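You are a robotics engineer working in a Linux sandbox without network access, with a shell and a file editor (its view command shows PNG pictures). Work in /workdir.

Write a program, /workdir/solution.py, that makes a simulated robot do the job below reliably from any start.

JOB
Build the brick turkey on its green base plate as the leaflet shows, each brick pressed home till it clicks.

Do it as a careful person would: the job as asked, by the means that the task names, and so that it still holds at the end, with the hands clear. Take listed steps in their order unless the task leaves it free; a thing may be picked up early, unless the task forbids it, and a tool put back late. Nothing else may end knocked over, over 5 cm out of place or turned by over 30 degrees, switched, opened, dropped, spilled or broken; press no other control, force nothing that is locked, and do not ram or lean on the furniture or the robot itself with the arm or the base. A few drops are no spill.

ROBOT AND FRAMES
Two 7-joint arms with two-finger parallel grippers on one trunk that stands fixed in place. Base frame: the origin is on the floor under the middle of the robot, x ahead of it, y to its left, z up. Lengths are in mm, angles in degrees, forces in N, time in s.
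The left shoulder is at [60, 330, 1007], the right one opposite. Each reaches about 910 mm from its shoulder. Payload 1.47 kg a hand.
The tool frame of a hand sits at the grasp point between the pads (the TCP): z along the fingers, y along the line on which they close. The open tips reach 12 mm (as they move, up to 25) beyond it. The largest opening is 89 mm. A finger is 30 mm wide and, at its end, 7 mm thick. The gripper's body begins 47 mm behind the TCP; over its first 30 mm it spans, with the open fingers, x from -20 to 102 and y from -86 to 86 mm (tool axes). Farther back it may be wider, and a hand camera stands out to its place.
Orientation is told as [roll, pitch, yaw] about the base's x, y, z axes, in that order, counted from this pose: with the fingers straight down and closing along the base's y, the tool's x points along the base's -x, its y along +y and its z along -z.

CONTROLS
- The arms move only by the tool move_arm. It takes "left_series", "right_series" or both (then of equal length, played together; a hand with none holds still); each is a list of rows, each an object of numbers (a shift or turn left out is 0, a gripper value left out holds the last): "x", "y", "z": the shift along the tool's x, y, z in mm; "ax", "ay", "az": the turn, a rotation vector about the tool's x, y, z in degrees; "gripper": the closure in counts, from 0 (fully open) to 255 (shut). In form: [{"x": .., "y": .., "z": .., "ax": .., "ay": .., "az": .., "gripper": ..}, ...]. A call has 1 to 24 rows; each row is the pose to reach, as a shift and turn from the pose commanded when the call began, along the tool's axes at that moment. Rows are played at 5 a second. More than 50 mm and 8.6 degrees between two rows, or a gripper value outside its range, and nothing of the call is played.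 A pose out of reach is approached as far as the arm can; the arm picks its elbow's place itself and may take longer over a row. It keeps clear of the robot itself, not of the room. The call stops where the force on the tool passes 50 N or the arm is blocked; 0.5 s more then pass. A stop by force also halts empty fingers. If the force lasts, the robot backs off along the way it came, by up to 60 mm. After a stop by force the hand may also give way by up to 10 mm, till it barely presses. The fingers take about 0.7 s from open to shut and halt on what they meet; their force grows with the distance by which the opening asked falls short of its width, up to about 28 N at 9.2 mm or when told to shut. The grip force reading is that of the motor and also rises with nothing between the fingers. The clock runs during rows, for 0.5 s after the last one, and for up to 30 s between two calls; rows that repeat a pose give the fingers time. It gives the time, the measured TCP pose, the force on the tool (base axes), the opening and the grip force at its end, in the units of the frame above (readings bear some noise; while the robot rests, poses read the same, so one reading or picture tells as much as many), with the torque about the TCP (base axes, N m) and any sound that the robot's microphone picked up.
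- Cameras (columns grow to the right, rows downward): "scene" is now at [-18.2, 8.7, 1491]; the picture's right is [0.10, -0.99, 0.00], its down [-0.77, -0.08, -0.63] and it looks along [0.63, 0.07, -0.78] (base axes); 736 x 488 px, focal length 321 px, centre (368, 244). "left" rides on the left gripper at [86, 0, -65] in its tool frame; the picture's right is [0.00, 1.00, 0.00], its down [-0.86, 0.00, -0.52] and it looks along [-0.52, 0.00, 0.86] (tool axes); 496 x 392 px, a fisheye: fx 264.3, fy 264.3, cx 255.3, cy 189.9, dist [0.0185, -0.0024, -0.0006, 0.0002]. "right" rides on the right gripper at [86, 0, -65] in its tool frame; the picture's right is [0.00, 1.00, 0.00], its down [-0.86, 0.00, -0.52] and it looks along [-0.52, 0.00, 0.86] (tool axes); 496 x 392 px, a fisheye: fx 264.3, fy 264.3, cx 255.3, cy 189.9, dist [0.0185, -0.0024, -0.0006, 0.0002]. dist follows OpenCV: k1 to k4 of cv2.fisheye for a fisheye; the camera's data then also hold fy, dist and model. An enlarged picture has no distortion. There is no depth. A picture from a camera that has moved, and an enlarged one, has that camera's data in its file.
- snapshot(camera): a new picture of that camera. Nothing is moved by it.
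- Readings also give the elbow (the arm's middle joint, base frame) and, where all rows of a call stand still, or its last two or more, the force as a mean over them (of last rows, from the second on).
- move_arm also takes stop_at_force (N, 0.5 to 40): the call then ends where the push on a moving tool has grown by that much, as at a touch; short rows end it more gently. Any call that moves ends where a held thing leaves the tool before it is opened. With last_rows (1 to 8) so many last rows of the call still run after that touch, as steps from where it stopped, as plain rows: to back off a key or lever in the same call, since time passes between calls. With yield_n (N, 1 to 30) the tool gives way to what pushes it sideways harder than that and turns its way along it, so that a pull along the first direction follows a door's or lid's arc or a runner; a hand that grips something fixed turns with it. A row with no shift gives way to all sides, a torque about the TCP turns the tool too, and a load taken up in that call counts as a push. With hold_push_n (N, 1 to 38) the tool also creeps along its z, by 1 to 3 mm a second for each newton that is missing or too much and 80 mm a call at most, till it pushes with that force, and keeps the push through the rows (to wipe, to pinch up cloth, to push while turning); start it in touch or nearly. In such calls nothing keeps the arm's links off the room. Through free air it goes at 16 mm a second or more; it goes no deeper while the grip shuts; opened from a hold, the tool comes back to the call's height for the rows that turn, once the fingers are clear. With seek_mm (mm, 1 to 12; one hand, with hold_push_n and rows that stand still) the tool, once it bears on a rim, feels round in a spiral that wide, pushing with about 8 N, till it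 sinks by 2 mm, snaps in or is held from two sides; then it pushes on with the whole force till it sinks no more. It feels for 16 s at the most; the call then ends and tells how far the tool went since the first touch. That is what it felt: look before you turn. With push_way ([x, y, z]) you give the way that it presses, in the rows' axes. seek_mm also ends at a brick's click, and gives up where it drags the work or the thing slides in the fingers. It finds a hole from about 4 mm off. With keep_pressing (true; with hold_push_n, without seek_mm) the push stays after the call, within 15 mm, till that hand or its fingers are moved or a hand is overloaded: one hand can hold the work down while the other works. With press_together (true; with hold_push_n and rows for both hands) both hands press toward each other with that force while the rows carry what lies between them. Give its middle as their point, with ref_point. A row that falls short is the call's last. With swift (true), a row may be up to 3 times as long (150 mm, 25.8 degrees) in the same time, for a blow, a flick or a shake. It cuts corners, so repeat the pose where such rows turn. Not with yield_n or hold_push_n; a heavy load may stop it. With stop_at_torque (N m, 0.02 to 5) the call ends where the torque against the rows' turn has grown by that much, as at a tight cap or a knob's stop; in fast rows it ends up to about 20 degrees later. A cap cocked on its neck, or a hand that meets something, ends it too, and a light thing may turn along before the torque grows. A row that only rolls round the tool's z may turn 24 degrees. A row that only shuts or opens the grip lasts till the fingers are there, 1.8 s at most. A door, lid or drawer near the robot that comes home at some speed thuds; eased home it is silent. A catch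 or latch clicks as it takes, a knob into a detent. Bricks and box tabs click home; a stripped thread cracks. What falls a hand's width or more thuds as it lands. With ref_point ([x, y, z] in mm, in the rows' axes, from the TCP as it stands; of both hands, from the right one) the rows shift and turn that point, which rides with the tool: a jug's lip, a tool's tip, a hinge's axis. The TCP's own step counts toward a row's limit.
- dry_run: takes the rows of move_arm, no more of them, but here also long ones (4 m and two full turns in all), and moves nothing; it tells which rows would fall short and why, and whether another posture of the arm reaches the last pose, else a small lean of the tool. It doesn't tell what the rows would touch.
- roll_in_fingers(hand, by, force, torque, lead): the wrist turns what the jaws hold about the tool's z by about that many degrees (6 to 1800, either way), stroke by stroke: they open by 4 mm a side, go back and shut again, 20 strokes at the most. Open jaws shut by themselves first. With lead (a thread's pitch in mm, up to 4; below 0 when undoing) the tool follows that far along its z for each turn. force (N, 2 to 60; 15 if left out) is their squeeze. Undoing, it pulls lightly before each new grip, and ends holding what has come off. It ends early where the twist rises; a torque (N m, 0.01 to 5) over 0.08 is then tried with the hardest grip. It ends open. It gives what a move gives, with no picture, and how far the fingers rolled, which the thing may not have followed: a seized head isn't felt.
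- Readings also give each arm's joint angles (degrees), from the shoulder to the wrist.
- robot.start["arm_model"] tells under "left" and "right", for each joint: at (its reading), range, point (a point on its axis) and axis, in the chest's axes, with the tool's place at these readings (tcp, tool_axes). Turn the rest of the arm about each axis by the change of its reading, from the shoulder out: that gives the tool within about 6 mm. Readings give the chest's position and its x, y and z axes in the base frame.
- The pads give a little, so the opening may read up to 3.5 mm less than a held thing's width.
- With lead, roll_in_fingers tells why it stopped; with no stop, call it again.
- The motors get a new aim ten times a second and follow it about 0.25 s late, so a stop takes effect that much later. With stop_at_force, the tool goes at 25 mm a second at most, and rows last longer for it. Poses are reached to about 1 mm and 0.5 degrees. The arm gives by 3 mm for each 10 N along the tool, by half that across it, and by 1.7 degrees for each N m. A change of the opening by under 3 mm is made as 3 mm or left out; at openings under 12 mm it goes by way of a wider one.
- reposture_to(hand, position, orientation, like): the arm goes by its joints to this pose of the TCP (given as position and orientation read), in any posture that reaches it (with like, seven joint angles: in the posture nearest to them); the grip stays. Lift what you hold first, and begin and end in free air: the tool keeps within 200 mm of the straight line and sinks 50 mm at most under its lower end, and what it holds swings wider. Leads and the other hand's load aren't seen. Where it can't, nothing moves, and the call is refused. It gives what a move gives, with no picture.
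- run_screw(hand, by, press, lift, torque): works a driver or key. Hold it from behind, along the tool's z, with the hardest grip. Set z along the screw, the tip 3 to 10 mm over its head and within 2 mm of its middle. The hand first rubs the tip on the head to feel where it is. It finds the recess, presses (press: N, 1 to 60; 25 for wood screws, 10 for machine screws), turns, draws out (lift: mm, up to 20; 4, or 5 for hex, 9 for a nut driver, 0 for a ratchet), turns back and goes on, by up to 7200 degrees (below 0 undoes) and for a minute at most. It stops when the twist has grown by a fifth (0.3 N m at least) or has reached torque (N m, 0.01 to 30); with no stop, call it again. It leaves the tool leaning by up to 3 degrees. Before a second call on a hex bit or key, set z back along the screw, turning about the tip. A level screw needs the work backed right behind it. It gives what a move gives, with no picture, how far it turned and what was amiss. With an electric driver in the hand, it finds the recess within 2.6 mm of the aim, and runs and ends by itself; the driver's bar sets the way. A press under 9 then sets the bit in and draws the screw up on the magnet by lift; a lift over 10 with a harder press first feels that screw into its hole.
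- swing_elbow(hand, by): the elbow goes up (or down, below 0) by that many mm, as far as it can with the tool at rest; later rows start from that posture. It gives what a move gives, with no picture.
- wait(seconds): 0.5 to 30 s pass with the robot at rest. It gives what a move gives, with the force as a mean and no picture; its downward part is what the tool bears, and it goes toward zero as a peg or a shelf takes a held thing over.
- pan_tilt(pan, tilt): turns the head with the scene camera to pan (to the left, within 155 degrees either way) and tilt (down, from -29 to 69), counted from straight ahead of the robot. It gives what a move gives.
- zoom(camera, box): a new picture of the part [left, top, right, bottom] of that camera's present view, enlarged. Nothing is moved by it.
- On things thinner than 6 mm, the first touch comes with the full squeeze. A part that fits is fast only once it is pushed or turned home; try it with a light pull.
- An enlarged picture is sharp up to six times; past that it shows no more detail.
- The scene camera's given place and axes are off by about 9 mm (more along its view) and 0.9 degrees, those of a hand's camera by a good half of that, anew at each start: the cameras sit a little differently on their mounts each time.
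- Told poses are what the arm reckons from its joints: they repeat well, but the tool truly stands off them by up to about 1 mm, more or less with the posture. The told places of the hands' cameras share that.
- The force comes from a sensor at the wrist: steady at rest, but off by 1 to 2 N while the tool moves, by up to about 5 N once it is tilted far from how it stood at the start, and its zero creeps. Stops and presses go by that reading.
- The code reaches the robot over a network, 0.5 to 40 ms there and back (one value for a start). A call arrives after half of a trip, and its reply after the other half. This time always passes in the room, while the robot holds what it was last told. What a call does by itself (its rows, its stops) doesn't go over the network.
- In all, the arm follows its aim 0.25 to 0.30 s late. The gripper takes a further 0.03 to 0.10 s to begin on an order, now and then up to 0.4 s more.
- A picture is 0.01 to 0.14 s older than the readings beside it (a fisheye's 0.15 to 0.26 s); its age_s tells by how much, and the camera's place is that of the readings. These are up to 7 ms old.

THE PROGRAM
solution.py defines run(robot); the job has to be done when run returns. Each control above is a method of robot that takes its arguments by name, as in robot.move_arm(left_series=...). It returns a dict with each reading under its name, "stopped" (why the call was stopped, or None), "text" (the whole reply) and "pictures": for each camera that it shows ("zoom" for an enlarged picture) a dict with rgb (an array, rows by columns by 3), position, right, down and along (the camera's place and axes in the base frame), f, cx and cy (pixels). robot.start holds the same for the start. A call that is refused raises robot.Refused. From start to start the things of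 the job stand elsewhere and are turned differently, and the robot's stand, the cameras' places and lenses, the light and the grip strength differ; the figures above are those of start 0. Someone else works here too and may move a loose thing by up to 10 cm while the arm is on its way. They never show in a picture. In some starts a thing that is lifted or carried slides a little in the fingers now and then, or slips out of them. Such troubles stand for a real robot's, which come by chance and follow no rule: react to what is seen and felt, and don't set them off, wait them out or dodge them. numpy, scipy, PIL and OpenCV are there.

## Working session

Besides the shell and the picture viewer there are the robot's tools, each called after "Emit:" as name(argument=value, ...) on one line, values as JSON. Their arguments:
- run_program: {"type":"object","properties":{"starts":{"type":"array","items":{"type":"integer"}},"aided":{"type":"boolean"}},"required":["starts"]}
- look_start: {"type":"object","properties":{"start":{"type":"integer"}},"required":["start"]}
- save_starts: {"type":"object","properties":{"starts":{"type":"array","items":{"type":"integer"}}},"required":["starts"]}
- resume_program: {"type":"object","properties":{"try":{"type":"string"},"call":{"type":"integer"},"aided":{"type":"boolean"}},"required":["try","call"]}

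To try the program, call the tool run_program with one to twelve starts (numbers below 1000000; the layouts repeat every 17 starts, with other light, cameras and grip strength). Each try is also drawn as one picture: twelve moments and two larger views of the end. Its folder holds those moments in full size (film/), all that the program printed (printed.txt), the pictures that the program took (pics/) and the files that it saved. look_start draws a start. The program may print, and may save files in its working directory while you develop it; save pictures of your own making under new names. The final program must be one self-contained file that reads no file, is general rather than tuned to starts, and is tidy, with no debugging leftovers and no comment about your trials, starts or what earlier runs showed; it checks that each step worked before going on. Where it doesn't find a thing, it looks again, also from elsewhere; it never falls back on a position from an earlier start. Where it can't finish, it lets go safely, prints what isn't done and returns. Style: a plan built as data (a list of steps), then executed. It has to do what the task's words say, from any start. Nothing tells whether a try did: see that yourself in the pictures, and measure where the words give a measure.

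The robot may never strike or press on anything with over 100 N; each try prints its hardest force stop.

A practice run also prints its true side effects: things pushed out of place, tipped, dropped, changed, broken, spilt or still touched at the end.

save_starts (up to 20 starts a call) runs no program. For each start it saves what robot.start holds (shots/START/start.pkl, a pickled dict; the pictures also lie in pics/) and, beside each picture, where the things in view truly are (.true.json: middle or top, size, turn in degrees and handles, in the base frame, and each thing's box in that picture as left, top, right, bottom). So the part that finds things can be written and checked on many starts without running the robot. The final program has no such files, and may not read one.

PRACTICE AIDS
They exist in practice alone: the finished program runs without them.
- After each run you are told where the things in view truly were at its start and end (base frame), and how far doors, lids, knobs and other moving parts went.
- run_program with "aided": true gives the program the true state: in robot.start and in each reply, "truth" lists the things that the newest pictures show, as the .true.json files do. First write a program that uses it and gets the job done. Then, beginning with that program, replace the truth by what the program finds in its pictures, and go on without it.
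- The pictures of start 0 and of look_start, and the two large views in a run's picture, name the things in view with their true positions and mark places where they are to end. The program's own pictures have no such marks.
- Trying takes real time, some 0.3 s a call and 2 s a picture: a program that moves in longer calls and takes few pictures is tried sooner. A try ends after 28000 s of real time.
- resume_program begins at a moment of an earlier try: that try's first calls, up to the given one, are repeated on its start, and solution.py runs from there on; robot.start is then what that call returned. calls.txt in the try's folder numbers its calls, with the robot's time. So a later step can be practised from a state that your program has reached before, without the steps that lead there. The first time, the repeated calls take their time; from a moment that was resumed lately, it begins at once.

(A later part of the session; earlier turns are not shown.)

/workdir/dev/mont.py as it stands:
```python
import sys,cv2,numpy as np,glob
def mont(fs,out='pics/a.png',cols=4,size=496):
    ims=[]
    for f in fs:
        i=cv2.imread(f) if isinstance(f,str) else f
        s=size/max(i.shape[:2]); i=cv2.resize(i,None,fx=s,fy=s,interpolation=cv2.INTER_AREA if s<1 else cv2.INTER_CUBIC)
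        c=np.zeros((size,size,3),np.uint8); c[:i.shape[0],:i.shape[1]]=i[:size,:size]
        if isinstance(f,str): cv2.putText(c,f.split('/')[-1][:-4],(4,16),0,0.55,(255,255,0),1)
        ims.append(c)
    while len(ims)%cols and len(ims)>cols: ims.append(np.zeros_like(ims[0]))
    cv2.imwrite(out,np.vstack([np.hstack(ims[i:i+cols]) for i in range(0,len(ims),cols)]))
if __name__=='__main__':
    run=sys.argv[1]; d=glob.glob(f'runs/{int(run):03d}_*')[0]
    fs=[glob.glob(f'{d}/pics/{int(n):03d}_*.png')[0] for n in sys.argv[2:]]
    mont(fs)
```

Emit:
run_program(starts=[5], aided=true)

```text
start 5: the program ran to its end; ended at 41 s after 32 calls; force stops 0; side effects: none; picture: runs/010_start5/film.png
truly, at the start (base frame, mm): green base plate middle [516.0, -42.0, 753.0], turned -172.0 degrees; orange two-by-four building plate middle [626.0, 266.0, 753.0], turned 42.0 degrees; brown two-by-four brick middle [360.0, -195.0, 760.0], turned 29.0 degrees; brown two-by-four brick middle [417.0, -423.0, 760.0], turned -22.0 degrees; red two-by-three brick middle [499.0, -272.0, 760.0], turned -113.0 degrees; red two-by-three brick middle [362.0, 163.0, 760.0], turned 101.0 degrees; brown two-by-four brick middle [482.0, -150.0, 760.0], turned 110.0 degrees; orange two-by-four brick middle [375.0, -285.0, 760.0], turned -106.0 degrees; orange two-by-four brick middle [457.0, 208.0, 760.0], turned 88.0 degrees; yellow two-by-four brick middle [394.0, 350.0, 760.0], turned 89.0 degrees; yellow two-by-two sloped brick middle [346.0, 14.0, 760.0], turned 124.0 degrees; yellow two-by-two sloped brick middle [626.0, 160.0, 760.0], turned -81.0 degrees; red two-by-two brick middle [532.0, 352.0, 760.0], turned 10.0 degrees; yellow two-by-three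 building plate middle [522.0, 448.0, 745.0], turned -146.0 degrees; brown two-by-two brick middle [484.0, 98.0, 760.0], turned 90.0 degrees; black round brick middle [433.0, 81.0, 760.0], turned -75.0 degrees
truly, at the end (base frame, mm): green base plate middle [584.0, -39.0, 753.0], turned 148.0 degrees; orange two-by-four building plate middle [626.0, 266.0, 753.0], turned 42.0 degrees; brown two-by-four brick middle [360.0, -195.0, 760.0], turned 29.0 degrees; brown two-by-four brick middle [417.0, -423.0, 760.0], turned -22.0 degrees; red two-by-three brick middle [499.0, -272.0, 760.0], turned -113.0 degrees; red two-by-three brick middle [362.0, 163.0, 760.0], turned 101.0 degrees; brown two-by-four brick middle [482.0, -150.0, 760.0], turned 110.0 degrees; orange two-by-four brick middle [375.0, -285.0, 760.0], turned -106.0 degrees; orange two-by-four brick middle [458.0, 208.0, 760.0], turned 88.0 degrees; yellow two-by-four brick middle [394.0, 350.0, 760.0], turned 89.0 degrees; yellow two-by-two sloped brick middle [346.0, 14.0, 760.0], turned 124.0 degrees; yellow two-by-two sloped brick middle [626.0, 160.0, 760.0], turned -81.0 degrees; red two-by-two brick middle [532.0, 352.0, 760.0], turned 10.0 degrees; yellow two-by-three building plate middle [522.0, 448.0, 745.0], turned -146.0 degrees; brown two-by-two brick middle [484.0, 98.0, 760.0], turned 90.0 degrees; black round brick middle [433.0, 81.0, 760.0], turned -75.0 degrees
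=0.1 stop=  [10.4, 15.6, 23.1, 105.4, -7.2, 60.1, 106.2]
look t=16.2 p=[456.8, -51.8, 845.9] o=[0.2, 0.0, -170.1] F=[0.1, 0.2, 0.1] M=[-0.02, 0.02, 0.01] w=88.8 g=0.0 stop=  [0.8, 14.9, 35.5, 123.0, -12.4, 45.5, 34.2]
look t=18.6 p=[324.1, 46.4, 830.9] o=[-0.1, 0.0, 124.1] F=[0.0, 0.2, -0.2] M=[-0.01, 0.0, 0.0] w=88.8 g=0.1 stop=  [22.3, 11.7, 33.0, 129.5, -9.7, 41.0, 118.0]
look t=21.5 p=[345.3, 13.9, 829.6] o=[-0.1, -0.1, -146.0] F=[0.0, 0.2, -0.1] M=[-0.04, 0.01, 0.01] w=88.8 g=0.2 stop=  [8.6, 10.6, 41.8, 132.1, -10.7, 40.5, 24.2]
look t=23.3 p=[426.3, 42.3, 829.6] o=[-0.2, 0.2, -99.8] F=[0.3, 0.4, -0.1] M=[-0.04, 0.05, 0.0] w=88.8 g=0.1 stop=  [4.0, 27.3, 44.8, 114.1, -25.3, 48.6, -17.4]
look t=24.6 p=[432.6, 81.2, 830.0] o=[0.1, 0.0, -75.1] F=[0.0, 0.1, 0.1] M=[-0.01, 0.01, 0.01] w=88.8 g=0.1 stop=  [7.4, 34.7, 46.7, 105.4, -31.1, 53.4, -36.7]
look t=26.6 p=[494.9, -187.9, 830.5] o=[-0.1, 0.2, -70.2] F=[-0.1, 0.4, 0.0] M=[-0.05, -0.01, 0.0] w=88.8 g=0.1 stop=  [-34.9, 16.2, 53.7, 129.3, -19.1, 42.7, -77.8]
look t=29.5 p=[482.1, -150.7, 830.0] o=[0.0, 0.0, -160.0] F=[-0.2, 0.2, -0.2] M=[-0.04, -0.03, 0.01] w=88.8 g=0.1 stop=  [-15.7, 12.7, 39.1, 129.4, -12.1, 41.4, 11.9]
over t=32.0 p=[516.0, -41.5, 829.5] o=[0.2, -0.5, -81.8] F=[0.0, 0.0, -0.2] M=[-0.02, -0.01, 0.01] w=82.0 g=0.1 stop=  [-10.6, 32.7, 48.5, 109.2, -31.5, 52.2, -44.6]
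over t=32.9 p=[516.0, -42.5, 784.9] o=[-0.1, 0.1, -81.9] F=[0.5, -0.1, 0.0] M=[-0.01, 0.06, 0.0] w=82.0 g=0.0 stop=  [-9.5, 38.0, 46.2, 110.1, -36.6, 47.8, -41.7]
touch t=35.1 p=[516.8, -41.1, 773.7] o=[0.0, 0.2, -81.9] F=[0.1, 0.0, 0.9] M=[-0.02, -0.02, 0.0] w=82.0 g=0.1 stop=stopped in row 8 (right hand): the force on the tool changed by as much as was asked; the   [-8.4, 39.3, 44.9, 109.8, -37.7, 46.7, -41.0]
press t=36.9 p=[517.2, -41.0, 772.9] o=[0.1, 0.2, -81.9] F=[-0.7, -0.8, 8.2] M=[-0.07, 0.1, 0.02] w=83.2 g=3.3 stop=  [-8.4, 39.4, 44.8, 109.8, -37.8, 46.5, -41.0]
drag t=39.8 p=[585.3, -41.1, 772.5] o=[-0.4, 0.1, -125.0] F=[-2.4, 0.0, 7.6] M=[0.11, 0.21, 0.08] w=83.6 g=3.8 stop=  [1.2, 44.7, 33.8, 94.1, -29.9, 50.7, -8.3]
up t=40.7 p=[585.0, -43.5, 826.2] o=[0.0, -0.2, -125.2] F=[0.0, 0.2, -0.2] M=[-0.04, 0.0, 0.0] w=82.0 g=0.0 stop=stopped in row 2 (right hand): the held thing left the tool; the commanded pose is now the  [-0.1, 39.2, 35.9, 93.6, -26.6, 56.2, -10.0]
[{'name': 'green base plate', 'centre': [584.0, -39.0, 753.0], 'size': [128.0, 96.0, 11.0], 'yaw': 148.0, 'tilt': 0, 'foot_top_z': [748.0, 759.0]}]
```

```bash
cd /workdir; cat runs/010_start5/printed.txt | head -12 | cut -c1-250; python3 -c "
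import sys,glob; sys.path.insert(0,'dev')
from mont import mont
mont(sorted(glob.glob('runs/010_start5/pics/*zoom.png')))"
```

```text
look t=4.6 p=[534.9, -45.7, 864.8] o=[0.0, 0.0, -9.9] F=[-0.3, 0.3, -0.5] M=[-0.04, -0.02, 0.01] w=88.8 g=0.0 stop=  [-19.4, 38.4, 60.9, 103.3, -38.1, 61.7, -114.5]
look t=7.3 p=[516.4, -62.0, 866.9] o=[-0.1, -0.1, -90.3] F=[-0.1, 0.2, -0.1] M=[-0.03, -0.01, 0.01] w=88.8 g=0.1 stop=  [-14.0, 26.0, 49.5, 110.5, -24.1, 54.6, -42.6]
look t=9.9 p=[496.6, -45.1, 866.7] o=[0.0, 0.0, -169.8] F=[0.1, 0.3, 0.0] M=[-0.05, 0.01, 0.0] w=88.8 g=0.1 stop=  [0.2, 19.8, 35.5, 113.2, -14.5, 51.5, 33.1]
look t=12.6 p=[509.5, -23.5, 865.0] o=[0.1, -0.1, 109.9] F=[0.0, 0.1, -0.1] M=[-0.01, -0.01, 0.01] w=88.8 g=0.1 stop=  [13.4, 22.0, 23.1, 107.7, -10.5, 52.4, 111.5]
look t=13.7 p=[518.8, -51.7, 926.9] o=[-0.3, 0.1, 110.1] F=[0.0, 0.3, -0.2] M=[-0.05, 0.01, 0.0] w=88.8 g=0.1 stop=  [10.4, 15.6, 23.1, 105.4, -7.2, 60.1, 106.2]
look t=16.2 p=[456.8, -51.8, 845.9] o=[0.2, 0.0, -170.1] F=[0.1, 0.2, 0.1] M=[-0.02, 0.02, 0.01] w=88.8 g=0.0 stop=  [0.8, 14.9, 35.5, 123.0, -12.4, 45.5, 34.2]
look t=18.6 p=[324.1, 46.4, 830.9] o=[-0.1, 0.0, 124.1] F=[0.0, 0.2, -0.2] M=[-0.01, 0.0, 0.0] w=88.8 g=0.1 stop=  [22.3, 11.7, 33.0, 129.5, -9.7, 41.0, 118.0]
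look t=21.5 p=[345.3, 13.9, 829.6] o=[-0.1, -0.1, -146.0] F=[0.0, 0.2, -0.1] M=[-0.04, 0.01, 0.01] w=88.8 g=0.2 stop=  [8.6, 10.6, 41.8, 132.1, -10.7, 40.5, 24.2]
look t=23.3 p=[426.3, 42.3, 829.6] o=[-0.2, 0.2, -99.8] F=[0.3, 0.4, -0.1] M=[-0.04, 0.05, 0.0] w=88.8 g=0.1 stop=  [4.0, 27.3, 44.8, 114.1, -25.3, 48.6, -17.4]
look t=24.6 p=[432.6, 81.2, 830.0] o=[0.1, 0.0, -75.1] F=[0.0, 0.1, 0.1] M=[-0.01, 0.01, 0.01] w=88.8 g=0.1 stop=  [7.4, 34.7, 46.7, 105.4, -31.1, 53.4, -36.7]
look t=26.6 p=[494.9, -187.9, 830.5] o=[-0.1, 0.2, -70.2] F=[-0.1, 0.4, 0.0] M=[-0.05, -0.01, 0.0] w=88.8 g=0.1 stop=  [-34.9, 16.2, 53.7, 129.3, -19.1, 42.7, -77.8]
look t=29.5 p=[482.1, -150.7, 830.0] o=[0.0, 0.0, -160.0] F=[-0.2, 0.2, -0.2] M=[-0.04, -0.03, 0.01] w=88.8 g=0.1 stop=  [-15.7, 12.7, 39.1, 129.4, -12.1, 41.4, 11.9]
```

View /workdir/pics/a.png

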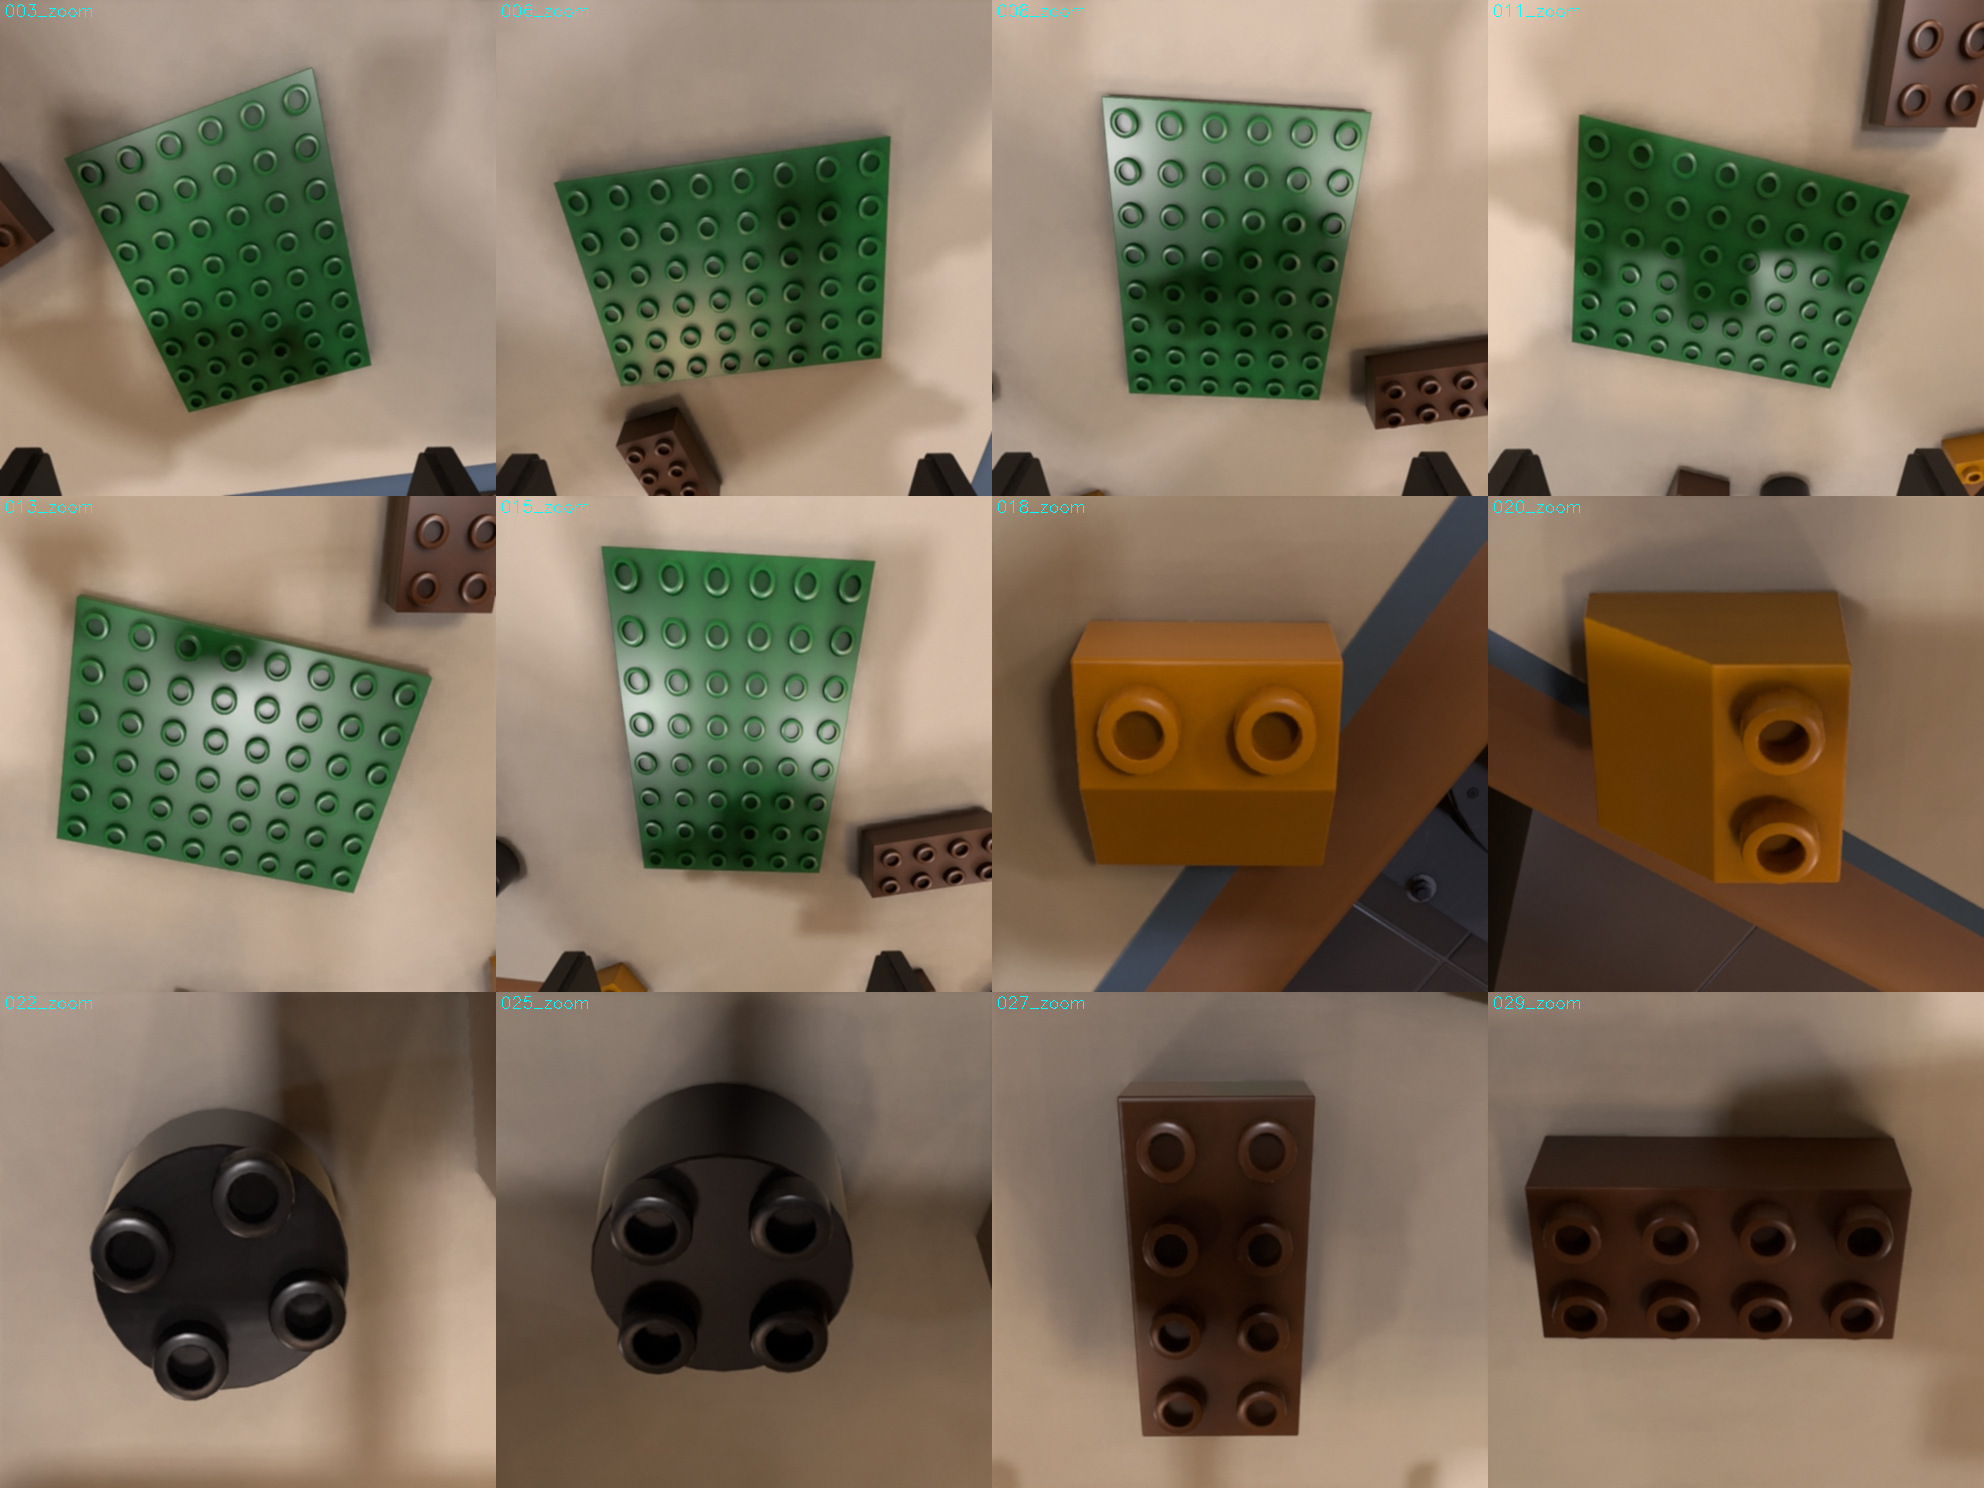

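```bash
cd /workdir
cat > dev/collect.py <<'EOF'
import numpy as np, cv2, pickle
from scipy.spatial.transform import Rotation as Rot
R0=np.diag([-1.,1,-1])
def rot(rpy): return Rot.from_euler('xyz',rpy,degrees=True).as_matrix()@R0
def project(pic,P):
    P=np.atleast_2d(P)-pic['position']
    x,y,z=P@pic['right'],P@pic['down'],P@pic['along']
    if pic.get('model')=='fisheye':
        r=np.hypot(x,y); th=np.arctan2(r,z); k=pic['dist']
        td=th*(1+k[0]*th**2+k[1]*th**4+k[2]*th**6+k[3]*th**8)
        return np.c_[pic['cx']+pic['f']*td*x/np.maximum(r,1e-9),pic['cy']+pic['fy']*td*y/np.maximum(r,1e-9)]
    return np.c_[pic['cx']+pic['f']*x/z,pic['cy']+pic['f']*y/z]
def run(robot):
    S=dict(last=robot.start); log=[]
    rng=np.random.default_rng(int(robot.start['left_position'][0]*10))
    truth=robot.start['truth']
    SH=dict(left=np.array([60,330.]),right=np.array([60,-330.]))
    def pose(h): return np.array(S['last'][h+'_position'],float),rot(S['last'][h+'_orientation'])
    def polar(h,p):
        d=np.array(p[:2])-SH[h]; return np.hypot(*d),np.degrees(np.arctan2(d[1],d[0]))
    def go(h,p,yaw):
        for k in range(4):
            p0,Q=pose(h); r0,a0=polar(h,p0); r1,a1=polar(h,p)
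            q7=S['last'][h+'_joint angles'][6]; g=180+(q7 if h=='left' else -q7)
            t0=S['last'][h+'_orientation'][2]-a0; t0=g+(t0-g+180)%360-180
            t1=(yaw-a1)%360
            y0,y1=t0+a0,t1+a1
            n=int(max(1,np.ceil(abs(y1-y0)/8),np.ceil(np.linalg.norm([r1-r0,np.radians(a1-a0)*max(r0,r1),p[2]-p0[2]])/48)))
            rows=[]
            for s in np.arange(1,n+1)/n:
                r,a=r0+(r1-r0)*s,np.radians(a0+(a1-a0)*s)
                q=np.r_[SH[h]+r*np.array([np.cos(a),np.sin(a)]),p0[2]+(p[2]-p0[2])*s]
                d=Q.T@(q-p0); w=np.degrees(Rot.from_matrix(Q.T@rot([0,0,y0+(y1-y0)*s])).as_rotvec())
                rows.append(dict(zip(('x','y','z','ax','ay','az'),map(float,np.r_[d,w]))))
            S['last']=robot.move_arm(**{h+'_series':rows[:21]})
            if n<=21: break
        e=np.linalg.norm(pose(h)[0]-p)
        if e>4 or S['last']['stopped']: print('short',h,np.round(p),round(t1),round(e,1),S['last']['stopped'],S['last'][h+'_joint angles'])
    def zoom_at(h,p,rad,tag):
        cam=dict(robot.start['pictures'][h])
        if h!='scene':
            pos,R=pose(h)
            cam['position']=pos+R@np.array([86,0,-65.]); cam['right']=R@np.array([0,1.,0]); cam['down']=R@np.array([-.856,0,-.517]); cam['along']=R@np.array([-.517,0,.856])
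        u,v=project(cam,np.array(p,float))[0]; s=cam['f']*rad/np.linalg.norm(cam['position']-p)
        H,W=cam['rgb'].shape[:2]; sv=s*(H/W if h=='scene' else 1)
        r=robot.zoom(camera=h,box=[max(0,u-s),max(0,v-sv),min(W,u+s),min(H,v+sv)])
        log.append(dict(cam=h,tag=tag,aim=np.array(p),pic=r['pictures']['zoom'],read={k:v for k,v in S['last'].items() if k not in('pictures','text','truth','arm_model')},truth=r.get('truth')))
    go('left',[260,500,1000],120); go('right',[260,-500,1000],-120)
    r=robot.snapshot(camera='scene'); log.append(dict(cam='scene',tag='full',pic=r['pictures']['scene'],truth=r['truth']))
    truth=r['truth']
    base=[t for t in truth if 'green' in t['name']][0]; c=np.array(base['centre'])
    for dy in (-300,30,360): zoom_at('scene',c+[-50,dy,0],260,'survey')
    for h in ('left','right'):
        rr,a=polar(h,c)
        for tw in ((70,180,290) if h=='left' else (290,180,70)):
            p=c+[0,0,105]; 
            if rr>690: p[:2]=SH[h]+(c[:2]-SH[h])*690/rr
            go(h,p,a+tw); zoom_at(h,c,85,'calib')
        mine=[t for t in truth if t is not base and (t['centre'][1]>0)==(h=='left')]
        mine.sort(key=lambda t:abs(t['centre'][1]))
        for t in mine:
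            p=np.array(t['centre'])+np.r_[rng.normal(0,5,2),0]; rr,a=polar(h,p)
            cur=(S['last'][h+'_orientation'][2]-a)%360
            tw=min([(t['yaw']+k-a)%360 for k in (0,180)],key=lambda x:abs(x-cur)+1000*(not 30<x<330))
            q=np.r_[p[:2],838]
            if rr>700: q[:2]=SH[h]+(p[:2]-SH[h])*700/rr
            go(h,q,a+tw+rng.normal(0,3)); zoom_at(h,p,62,t)
        go(h,[260,500 if h=='left' else -500,1000],120 if h=='left' else -120)
    pickle.dump(log,open('log.pkl','wb'))
    print('clock',S['last']['clock'])
EOF
cp dev/collect.py solution.py
```

```text
(no output)
```

Emit:
run_program(starts=[1,9,14,15], aided=true)

```text
start 1: the program ran to its end; ended at 67 s after 50 calls; force stops 0; side effects: none; picture: runs/011_start1/film.png
truly, at the start (base frame, mm): green base plate middle [721.0, 75.0, 753.0], turned 104.0 degrees; orange two-by-four building plate middle [559.0, 377.0, 753.0], turned 89.0 degrees; brown two-by-four brick middle [498.0, 129.0, 759.0], turned 137.0 degrees; brown two-by-four brick middle [615.0, -291.0, 757.0], turned 117.0 degrees; red two-by-three brick middle [577.0, -131.0, 760.0], turned 106.0 degrees; red two-by-three brick middle [710.0, 404.0, 760.0], turned -168.0 degrees; brown two-by-four brick middle [625.0, -25.0, 760.0], turned 93.0 degrees; orange two-by-four brick middle [707.0, -108.0, 760.0], turned 145.0 degrees; orange two-by-four brick middle [624.0, 362.0, 760.0], turned 88.0 degrees; yellow two-by-four brick middle [748.0, 488.0, 760.0], turned -3.0 degrees; yellow two-by-two sloped brick middle [494.0, 245.0, 756.0], turned -1.0 degrees; yellow two-by-two sloped brick middle [783.0, 308.0, 760.0], turned -118.0 degrees; red two-by-two brick middle [692.0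, 575.0, 752.0], turned -82.0 degrees; yellow two-by-three building plate middle [539.0, 513.0, 753.0], turned -136.0 degrees; brown two-by-two brick middle [691.0, 256.0, 760.0], turned 90.0 degrees; black round brick middle [641.0, 264.0, 760.0], turned 42.0 degrees
truly, at the end (base frame, mm): green base plate middle [721.0, 75.0, 753.0], turned 104.0 degrees; orange two-by-four building plate middle [559.0, 377.0, 753.0], turned 89.0 degrees; brown two-by-four brick middle [498.0, 129.0, 759.0], turned 137.0 degrees; brown two-by-four brick middle [615.0, -291.0, 757.0], turned 117.0 degrees; red two-by-three brick middle [577.0, -131.0, 760.0], turned 106.0 degrees; red two-by-three brick middle [710.0, 404.0, 760.0], turned -168.0 degrees; brown two-by-four brick middle [625.0, -25.0, 760.0], turned 93.0 degrees; orange two-by-four brick middle [707.0, -108.0, 760.0], turned 145.0 degrees; orange two-by-four brick middle [624.0, 362.0, 760.0], turned 88.0 degrees; yellow two-by-four brick middle [748.0, 488.0, 760.0], turned -3.0 degrees; yellow two-by-two sloped brick middle [494.0, 245.0, 756.0], turned -1.0 degrees; yellow two-by-two sloped brick middle [783.0, 308.0, 760.0], turned -118.0 degrees; red two-by-two brick middle [692.0, 575.0, 752.0], turned -82.0 degrees; yellow two-by-three building plate middle [539.0, 513.0, 753.0], turned -136.0 degrees; brown two-by-two brick middle [691.0, 256.0, 760.0], turned 90.0 degrees; black round brick middle [641.0, 264.0, 760.0], turned 42.0 degrees
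clock 67.2

start 9: the program ran to its end; ended at 72 s after 51 calls; force stops 0; side effects: none; picture: runs/011_start9/film.png
truly, at the start (base frame, mm): green base plate middle [601.0, 4.0, 753.0], turned -126.0 degrees; orange two-by-four building plate middle [681.0, 279.0, 753.0], turned -156.0 degrees; brown two-by-four brick middle [407.0, -117.0, 760.0], turned 83.0 degrees; brown two-by-four brick middle [543.0, -341.0, 760.0], turned 76.0 degrees; red two-by-three brick middle [657.0, -157.0, 760.0], turned 118.0 degrees; red two-by-three brick middle [457.0, 273.0, 760.0], turned 66.0 degrees; brown two-by-four brick middle [585.0, -124.0, 760.0], turned 168.0 degrees; orange two-by-four brick middle [427.0, -305.0, 760.0], turned -44.0 degrees; orange two-by-four brick middle [588.0, 317.0, 760.0], turned 88.0 degrees; yellow two-by-four brick middle [493.0, 395.0, 760.0], turned -131.0 degrees; yellow two-by-two sloped brick middle [395.0, 403.0, 757.0], turned 7.0 degrees; yellow two-by-two sloped brick middle [609.0, 226.0, 760.0], turned -147.0 degrees; red two-by-two brick middle [625.0, 478.0, 752.0], turned 69.0 degrees; yellow two-by-three building plate middle [458.0, 483.0, 745.0], turned -41.0 degrees; brown two-by-two brick middle [617.0, 169.0, 760.0], turned -104.0 degrees; black round brick middle [560.0, 140.0, 760.0], turned -87.0 degrees
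truly, at the end (base frame, mm): green base plate middle [601.0, 4.0, 753.0], turned -126.0 degrees; orange two-by-four building plate middle [681.0, 279.0, 753.0], turned -156.0 degrees; brown two-by-four brick middle [407.0, -117.0, 760.0], turned 83.0 degrees; brown two-by-four brick middle [543.0, -341.0, 760.0], turned 76.0 degrees; red two-by-three brick middle [657.0, -157.0, 760.0], turned 118.0 degrees; red two-by-three brick middle [457.0, 273.0, 760.0], turned 66.0 degrees; brown two-by-four brick middle [585.0, -124.0, 760.0], turned 168.0 degrees; orange two-by-four brick middle [427.0, -305.0, 760.0], turned -44.0 degrees; orange two-by-four brick middle [588.0, 317.0, 760.0], turned 88.0 degrees; yellow two-by-four brick middle [493.0, 395.0, 760.0], turned -131.0 degrees; yellow two-by-two sloped brick middle [395.0, 403.0, 757.0], turned 7.0 degrees; yellow two-by-two sloped brick middle [609.0, 226.0, 760.0], turned -147.0 degrees; red two-by-two brick middle [625.0, 478.0, 752.0], turned 69.0 degrees; yellow two-by-three building plate middle [458.0, 483.0, 745.0], turned -41.0 degrees; brown two-by-two brick middle [617.0, 169.0, 760.0], turned -104.0 degrees; black round brick middle [560.0, 140.0, 760.0], turned -87.0 degrees
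short left [601.   4. 858.] 70 4.6 None [172.0, -55.9, -118.4, 78.8, -49.5, 74.2, -84.9]
clock 71.8

start 14: the program ran to its end; ended at 71 s after 51 calls; force stops 0; side effects: none; picture: runs/011_start14/film.png
truly, at the start (base frame, mm): green base plate middle [585.0, 81.0, 753.0], turned -98.0 degrees; orange two-by-four building plate middle [560.0, 339.0, 753.0], turned 77.0 degrees; brown two-by-four brick middle [432.0, 18.0, 760.0], turned -57.0 degrees; brown two-by-four brick middle [464.0, -337.0, 757.0], turned 175.0 degrees; red two-by-three brick middle [592.0, -131.0, 760.0], turned 54.0 degrees; red two-by-three brick middle [661.0, 371.0, 760.0], turned -170.0 degrees; brown two-by-four brick middle [545.0, -46.0, 760.0], turned -81.0 degrees; orange two-by-four brick middle [459.0, -196.0, 760.0], turned 99.0 degrees; orange two-by-four brick middle [507.0, 311.0, 760.0], turned 88.0 degrees; yellow two-by-four brick middle [568.0, 544.0, 752.0], turned -50.0 degrees; yellow two-by-two sloped brick middle [480.0, 242.0, 760.0], turned -174.0 degrees; yellow two-by-two sloped brick middle [582.0, 263.0, 760.0], turned 86.0 degrees; red two-by-two brick middle [425.0, 537.0, 752.0], turned 170.0 degrees; yellow two-by-three building plate middle [492.0, 442.0, 753.0], turned 27.0 degrees; brown two-by-two brick middle [574.0, 204.0, 760.0], turned 90.0 degrees; black round brick middle [506.0, 193.0, 760.0], turned 179.0 degrees
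truly, at the end (base frame, mm): green base plate middle [585.0, 81.0, 753.0], turned -98.0 degrees; orange two-by-four building plate middle [560.0, 339.0, 753.0], turned 77.0 degrees; brown two-by-four brick middle [432.0, 18.0, 760.0], turned -57.0 degrees; brown two-by-four brick middle [464.0, -337.0, 757.0], turned 175.0 degrees; red two-by-three brick middle [592.0, -131.0, 760.0], turned 54.0 degrees; red two-by-three brick middle [661.0, 371.0, 760.0], turned -170.0 degrees; brown two-by-four brick middle [545.0, -46.0, 760.0], turned -81.0 degrees; orange two-by-four brick middle [459.0, -196.0, 760.0], turned 99.0 degrees; orange two-by-four brick middle [507.0, 311.0, 760.0], turned 88.0 degrees; yellow two-by-four brick middle [568.0, 544.0, 752.0], turned -50.0 degrees; yellow two-by-two sloped brick middle [480.0, 242.0, 760.0], turned -174.0 degrees; yellow two-by-two sloped brick middle [582.0, 263.0, 760.0], turned 86.0 degrees; red two-by-two brick middle [425.0, 537.0, 752.0], turned 170.0 degrees; yellow two-by-three building plate middle [492.0, 442.0, 753.0], turned 27.0 degrees; brown two-by-two brick middle [574.0, 204.0, 760.0], turned 90.0 degrees; black round brick middle [506.0, 193.0, 760.0], turned 179.0 degrees
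clock 71.3

start 15: the program ran to its end; ended at 74 s after 50 calls; force stops 0; side effects: none; picture: runs/011_start15/film.png
truly, at the start (base frame, mm): green base plate middle [729.0, 89.0, 753.0], turned -20.0 degrees; orange two-by-four building plate middle [607.0, 299.0, 753.0], turned -15.0 degrees; brown two-by-four brick middle [589.0, 8.0, 760.0], turned 151.0 degrees; brown two-by-four brick middle [660.0, -266.0, 760.0], turned -175.0 degrees; red two-by-three brick middle [665.0, -198.0, 760.0], turned 89.0 degrees; red two-by-three brick middle [688.0, 298.0, 760.0], turned 77.0 degrees; brown two-by-four brick middle [701.0, -45.0, 760.0], turned -106.0 degrees; orange two-by-four brick middle [579.0, -180.0, 760.0], turned -84.0 degrees; orange two-by-four brick middle [809.0, 336.0, 760.0], turned 41.0 degrees; yellow two-by-four brick middle [644.0, 411.0, 760.0], turned 159.0 degrees; yellow two-by-two sloped brick middle [562.0, 73.0, 760.0], turned -158.0 degrees; yellow two-by-two sloped brick middle [568.0, 468.0, 760.0], turned -109.0 degrees; red two-by-two brick middle [765.0, 490.0, 756.0], turned -174.0 degrees; yellow two-by-three building plate middle [795.0, 430.0, 753.0], turned 146.0 degrees; brown two-by-two brick middle [741.0, 206.0, 760.0], turned 90.0 degrees; black round brick middle [673.0, 226.0, 760.0], turned -92.0 degrees
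truly, at the end (base frame, mm): green base plate middle [729.0, 89.0, 753.0], turned -20.0 degrees; orange two-by-four building plate middle [607.0, 299.0, 753.0], turned -15.0 degrees; brown two-by-four brick middle [589.0, 8.0, 760.0], turned 151.0 degrees; brown two-by-four brick middle [660.0, -266.0, 760.0], turned -175.0 degrees; red two-by-three brick middle [665.0, -198.0, 760.0], turned 89.0 degrees; red two-by-three brick middle [688.0, 298.0, 760.0], turned 77.0 degrees; brown two-by-four brick middle [701.0, -45.0, 760.0], turned -106.0 degrees; orange two-by-four brick middle [579.0, -180.0, 760.0], turned -84.0 degrees; orange two-by-four brick middle [809.0, 336.0, 760.0], turned 41.0 degrees; yellow two-by-four brick middle [644.0, 411.0, 760.0], turned 159.0 degrees; yellow two-by-two sloped brick middle [562.0, 73.0, 760.0], turned -158.0 degrees; yellow two-by-two sloped brick middle [568.0, 468.0, 760.0], turned -109.0 degrees; red two-by-two brick middle [765.0, 490.0, 756.0], turned -174.0 degrees; yellow two-by-three building plate middle [795.0, 430.0, 753.0], turned 146.0 degrees; brown two-by-two brick middle [741.0, 206.0, 760.0], turned 90.0 degrees; black round brick middle [673.0, 226.0, 760.0], turned -92.0 degrees
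clock 74.4
```

```bash
cd /workdir; ls runs runs/011*; cat runs/01[1-4]*/printed.txt | cut -c1-200
```

```text
runs:
002_start1
003_start0
004_start0
005_start0
006_start0
007_start0
008_start5
009_start5
010_start5
011_start1
011_start14
011_start15
011_start9

runs/011_start1:
calls.txt
film
film.png
log.pkl
pics
printed.txt
solution.py

runs/011_start14:
calls.txt
film
film.png
log.pkl
pics
printed.txt
solution.py

runs/011_start15:
calls.txt
film
film.png
log.pkl
pics
printed.txt
solution.py

runs/011_start9:
calls.txt
film
film.png
log.pkl
pics
printed.txt
solution.py
clock 67.2
clock 71.3
clock 74.4
short left [601.   4. 858.] 70 4.6 None [172.0, -55.9, -118.4, 78.8, -49.5, 74.2, -84.9]
clock 71.8
```

```bash
cd /workdir; python3 -c "
import pickle,numpy as np,cv2
ims=[]
for s in (1,9,14,15):
    L=pickle.load(open(f'runs/011_start{s}/log.pkl','rb'))
    ims.append(np.hstack([l['pic']['rgb'][:,:,::-1] for l in L if l['tag']=='survey'][::-1]))
    if s in (9,14):
      for l in L:
        if l['cam']!='scene':
            h=l['cam']; r=l['read']; print(s,h,np.round(r[h+'_position']),r[h+'_orientation'][2],np.round(r[h+'_joint angles']),np.round(r[h+'_elbow']))
cv2.imwrite('pics/a.png',cv2.resize(np.vstack(ims),None,fx=.75,fy=.75,interpolation=cv2.INTER_AREA))
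" | awk 'NR%2==1'
```

```text
9 left [604.   7. 856.] 39.1 [ 172.  -56. -118.   79.  -50.   74.  -85.] [ 321.  320. 1150.]
9 left [600.   4. 857.] -101.3 [ 174.  -53. -123.   80.  -45.   71.  134.] [ 314.  314. 1162.]
9 left [615. 164. 838.] -102.1 [ 150.  -48. -119.   97.  -46.   64.  122.] [ 285.  409. 1186.]
9 left [458. 267. 838.] -113.7 [100. -30. -89. 138. -41.  50. 106.] [ 136.  465. 1261.]
9 left [587. 321. 838.] -93.3 [ 125.  -40. -116.  111.  -43.   58.  116.] [ 217.  469. 1219.]
9 left [393. 399. 838.] -178.2 [ 65. -49. -76. 149. -57.  62.  32.] [  16.  545. 1208.]
9 left [457. 488. 837.] -40.5 [  82.  -15. -104.  136.  -22.   42.  134.] [  98.  424. 1287.]
9 right [601.   4. 858.] -148.1 [ 42.  39. -14.  81.  10.  61.  -6.] [ 235. -189. 1202.]
9 right [ 404. -114.  839.] 83.3 [ 84.   0. -52. 140.  -0.  40. 129.] [ 104. -302. 1300.]
9 right [ 653. -157.  838.] 116.9 [ 46.  43. -40.  87.  30.  61.  62.] [ 244. -188. 1192.]
9 right [ 546. -345.  837.] 78.5 [ 51.  24. -56. 122.  26.  48.  81.] [ 185. -243. 1263.]
14 left [586.  82. 858.] 154.6 [27. 28. -2. 98.  1. 54. -1.] [ 223.  249. 1243.]
14 left [430.  20. 839.] 122.4 [ 34.  13.   6. 124.  -2.  44. -16.] [ 153.  260. 1281.]
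14 left [576. 202. 839.] 87.6 [ 13.  21.   1. 112.  -1.  48. -78.] [ 209.  295. 1262.]
14 left [572. 264. 837.] -95.7 [ 23.  19. -16. 116.   7.  46.  87.] [ 198.  288. 1267.]
14 left [557. 337. 837.] -105.1 [ 17.  16. -18. 120.   7.  45.  69.] [ 188.  309. 1275.]
14 left [492. 441. 837.] -155.1 [  1.   7. -16. 132.   3.  41.   8.] [ 146.  342. 1292.]
14 left [567. 547. 838.] 132.1 [-12.  24. -12. 107.   7.  49. -76.] [ 222.  376. 1252.]
14 right [584.  82. 857.] -141.6 [43. 46. -7. 69.  6. 66. -3.] [ 246. -168. 1174.]
14 right [547. -42. 838.] 102.9 [ 59.  31. -33. 103.  21.  53.  94.] [ 181. -183. 1236.]
14 right [ 454. -193.  838.] 93.5 [ 69.   3. -50. 139.   3.  39. 103.] [ 114. -300. 1298.]
```

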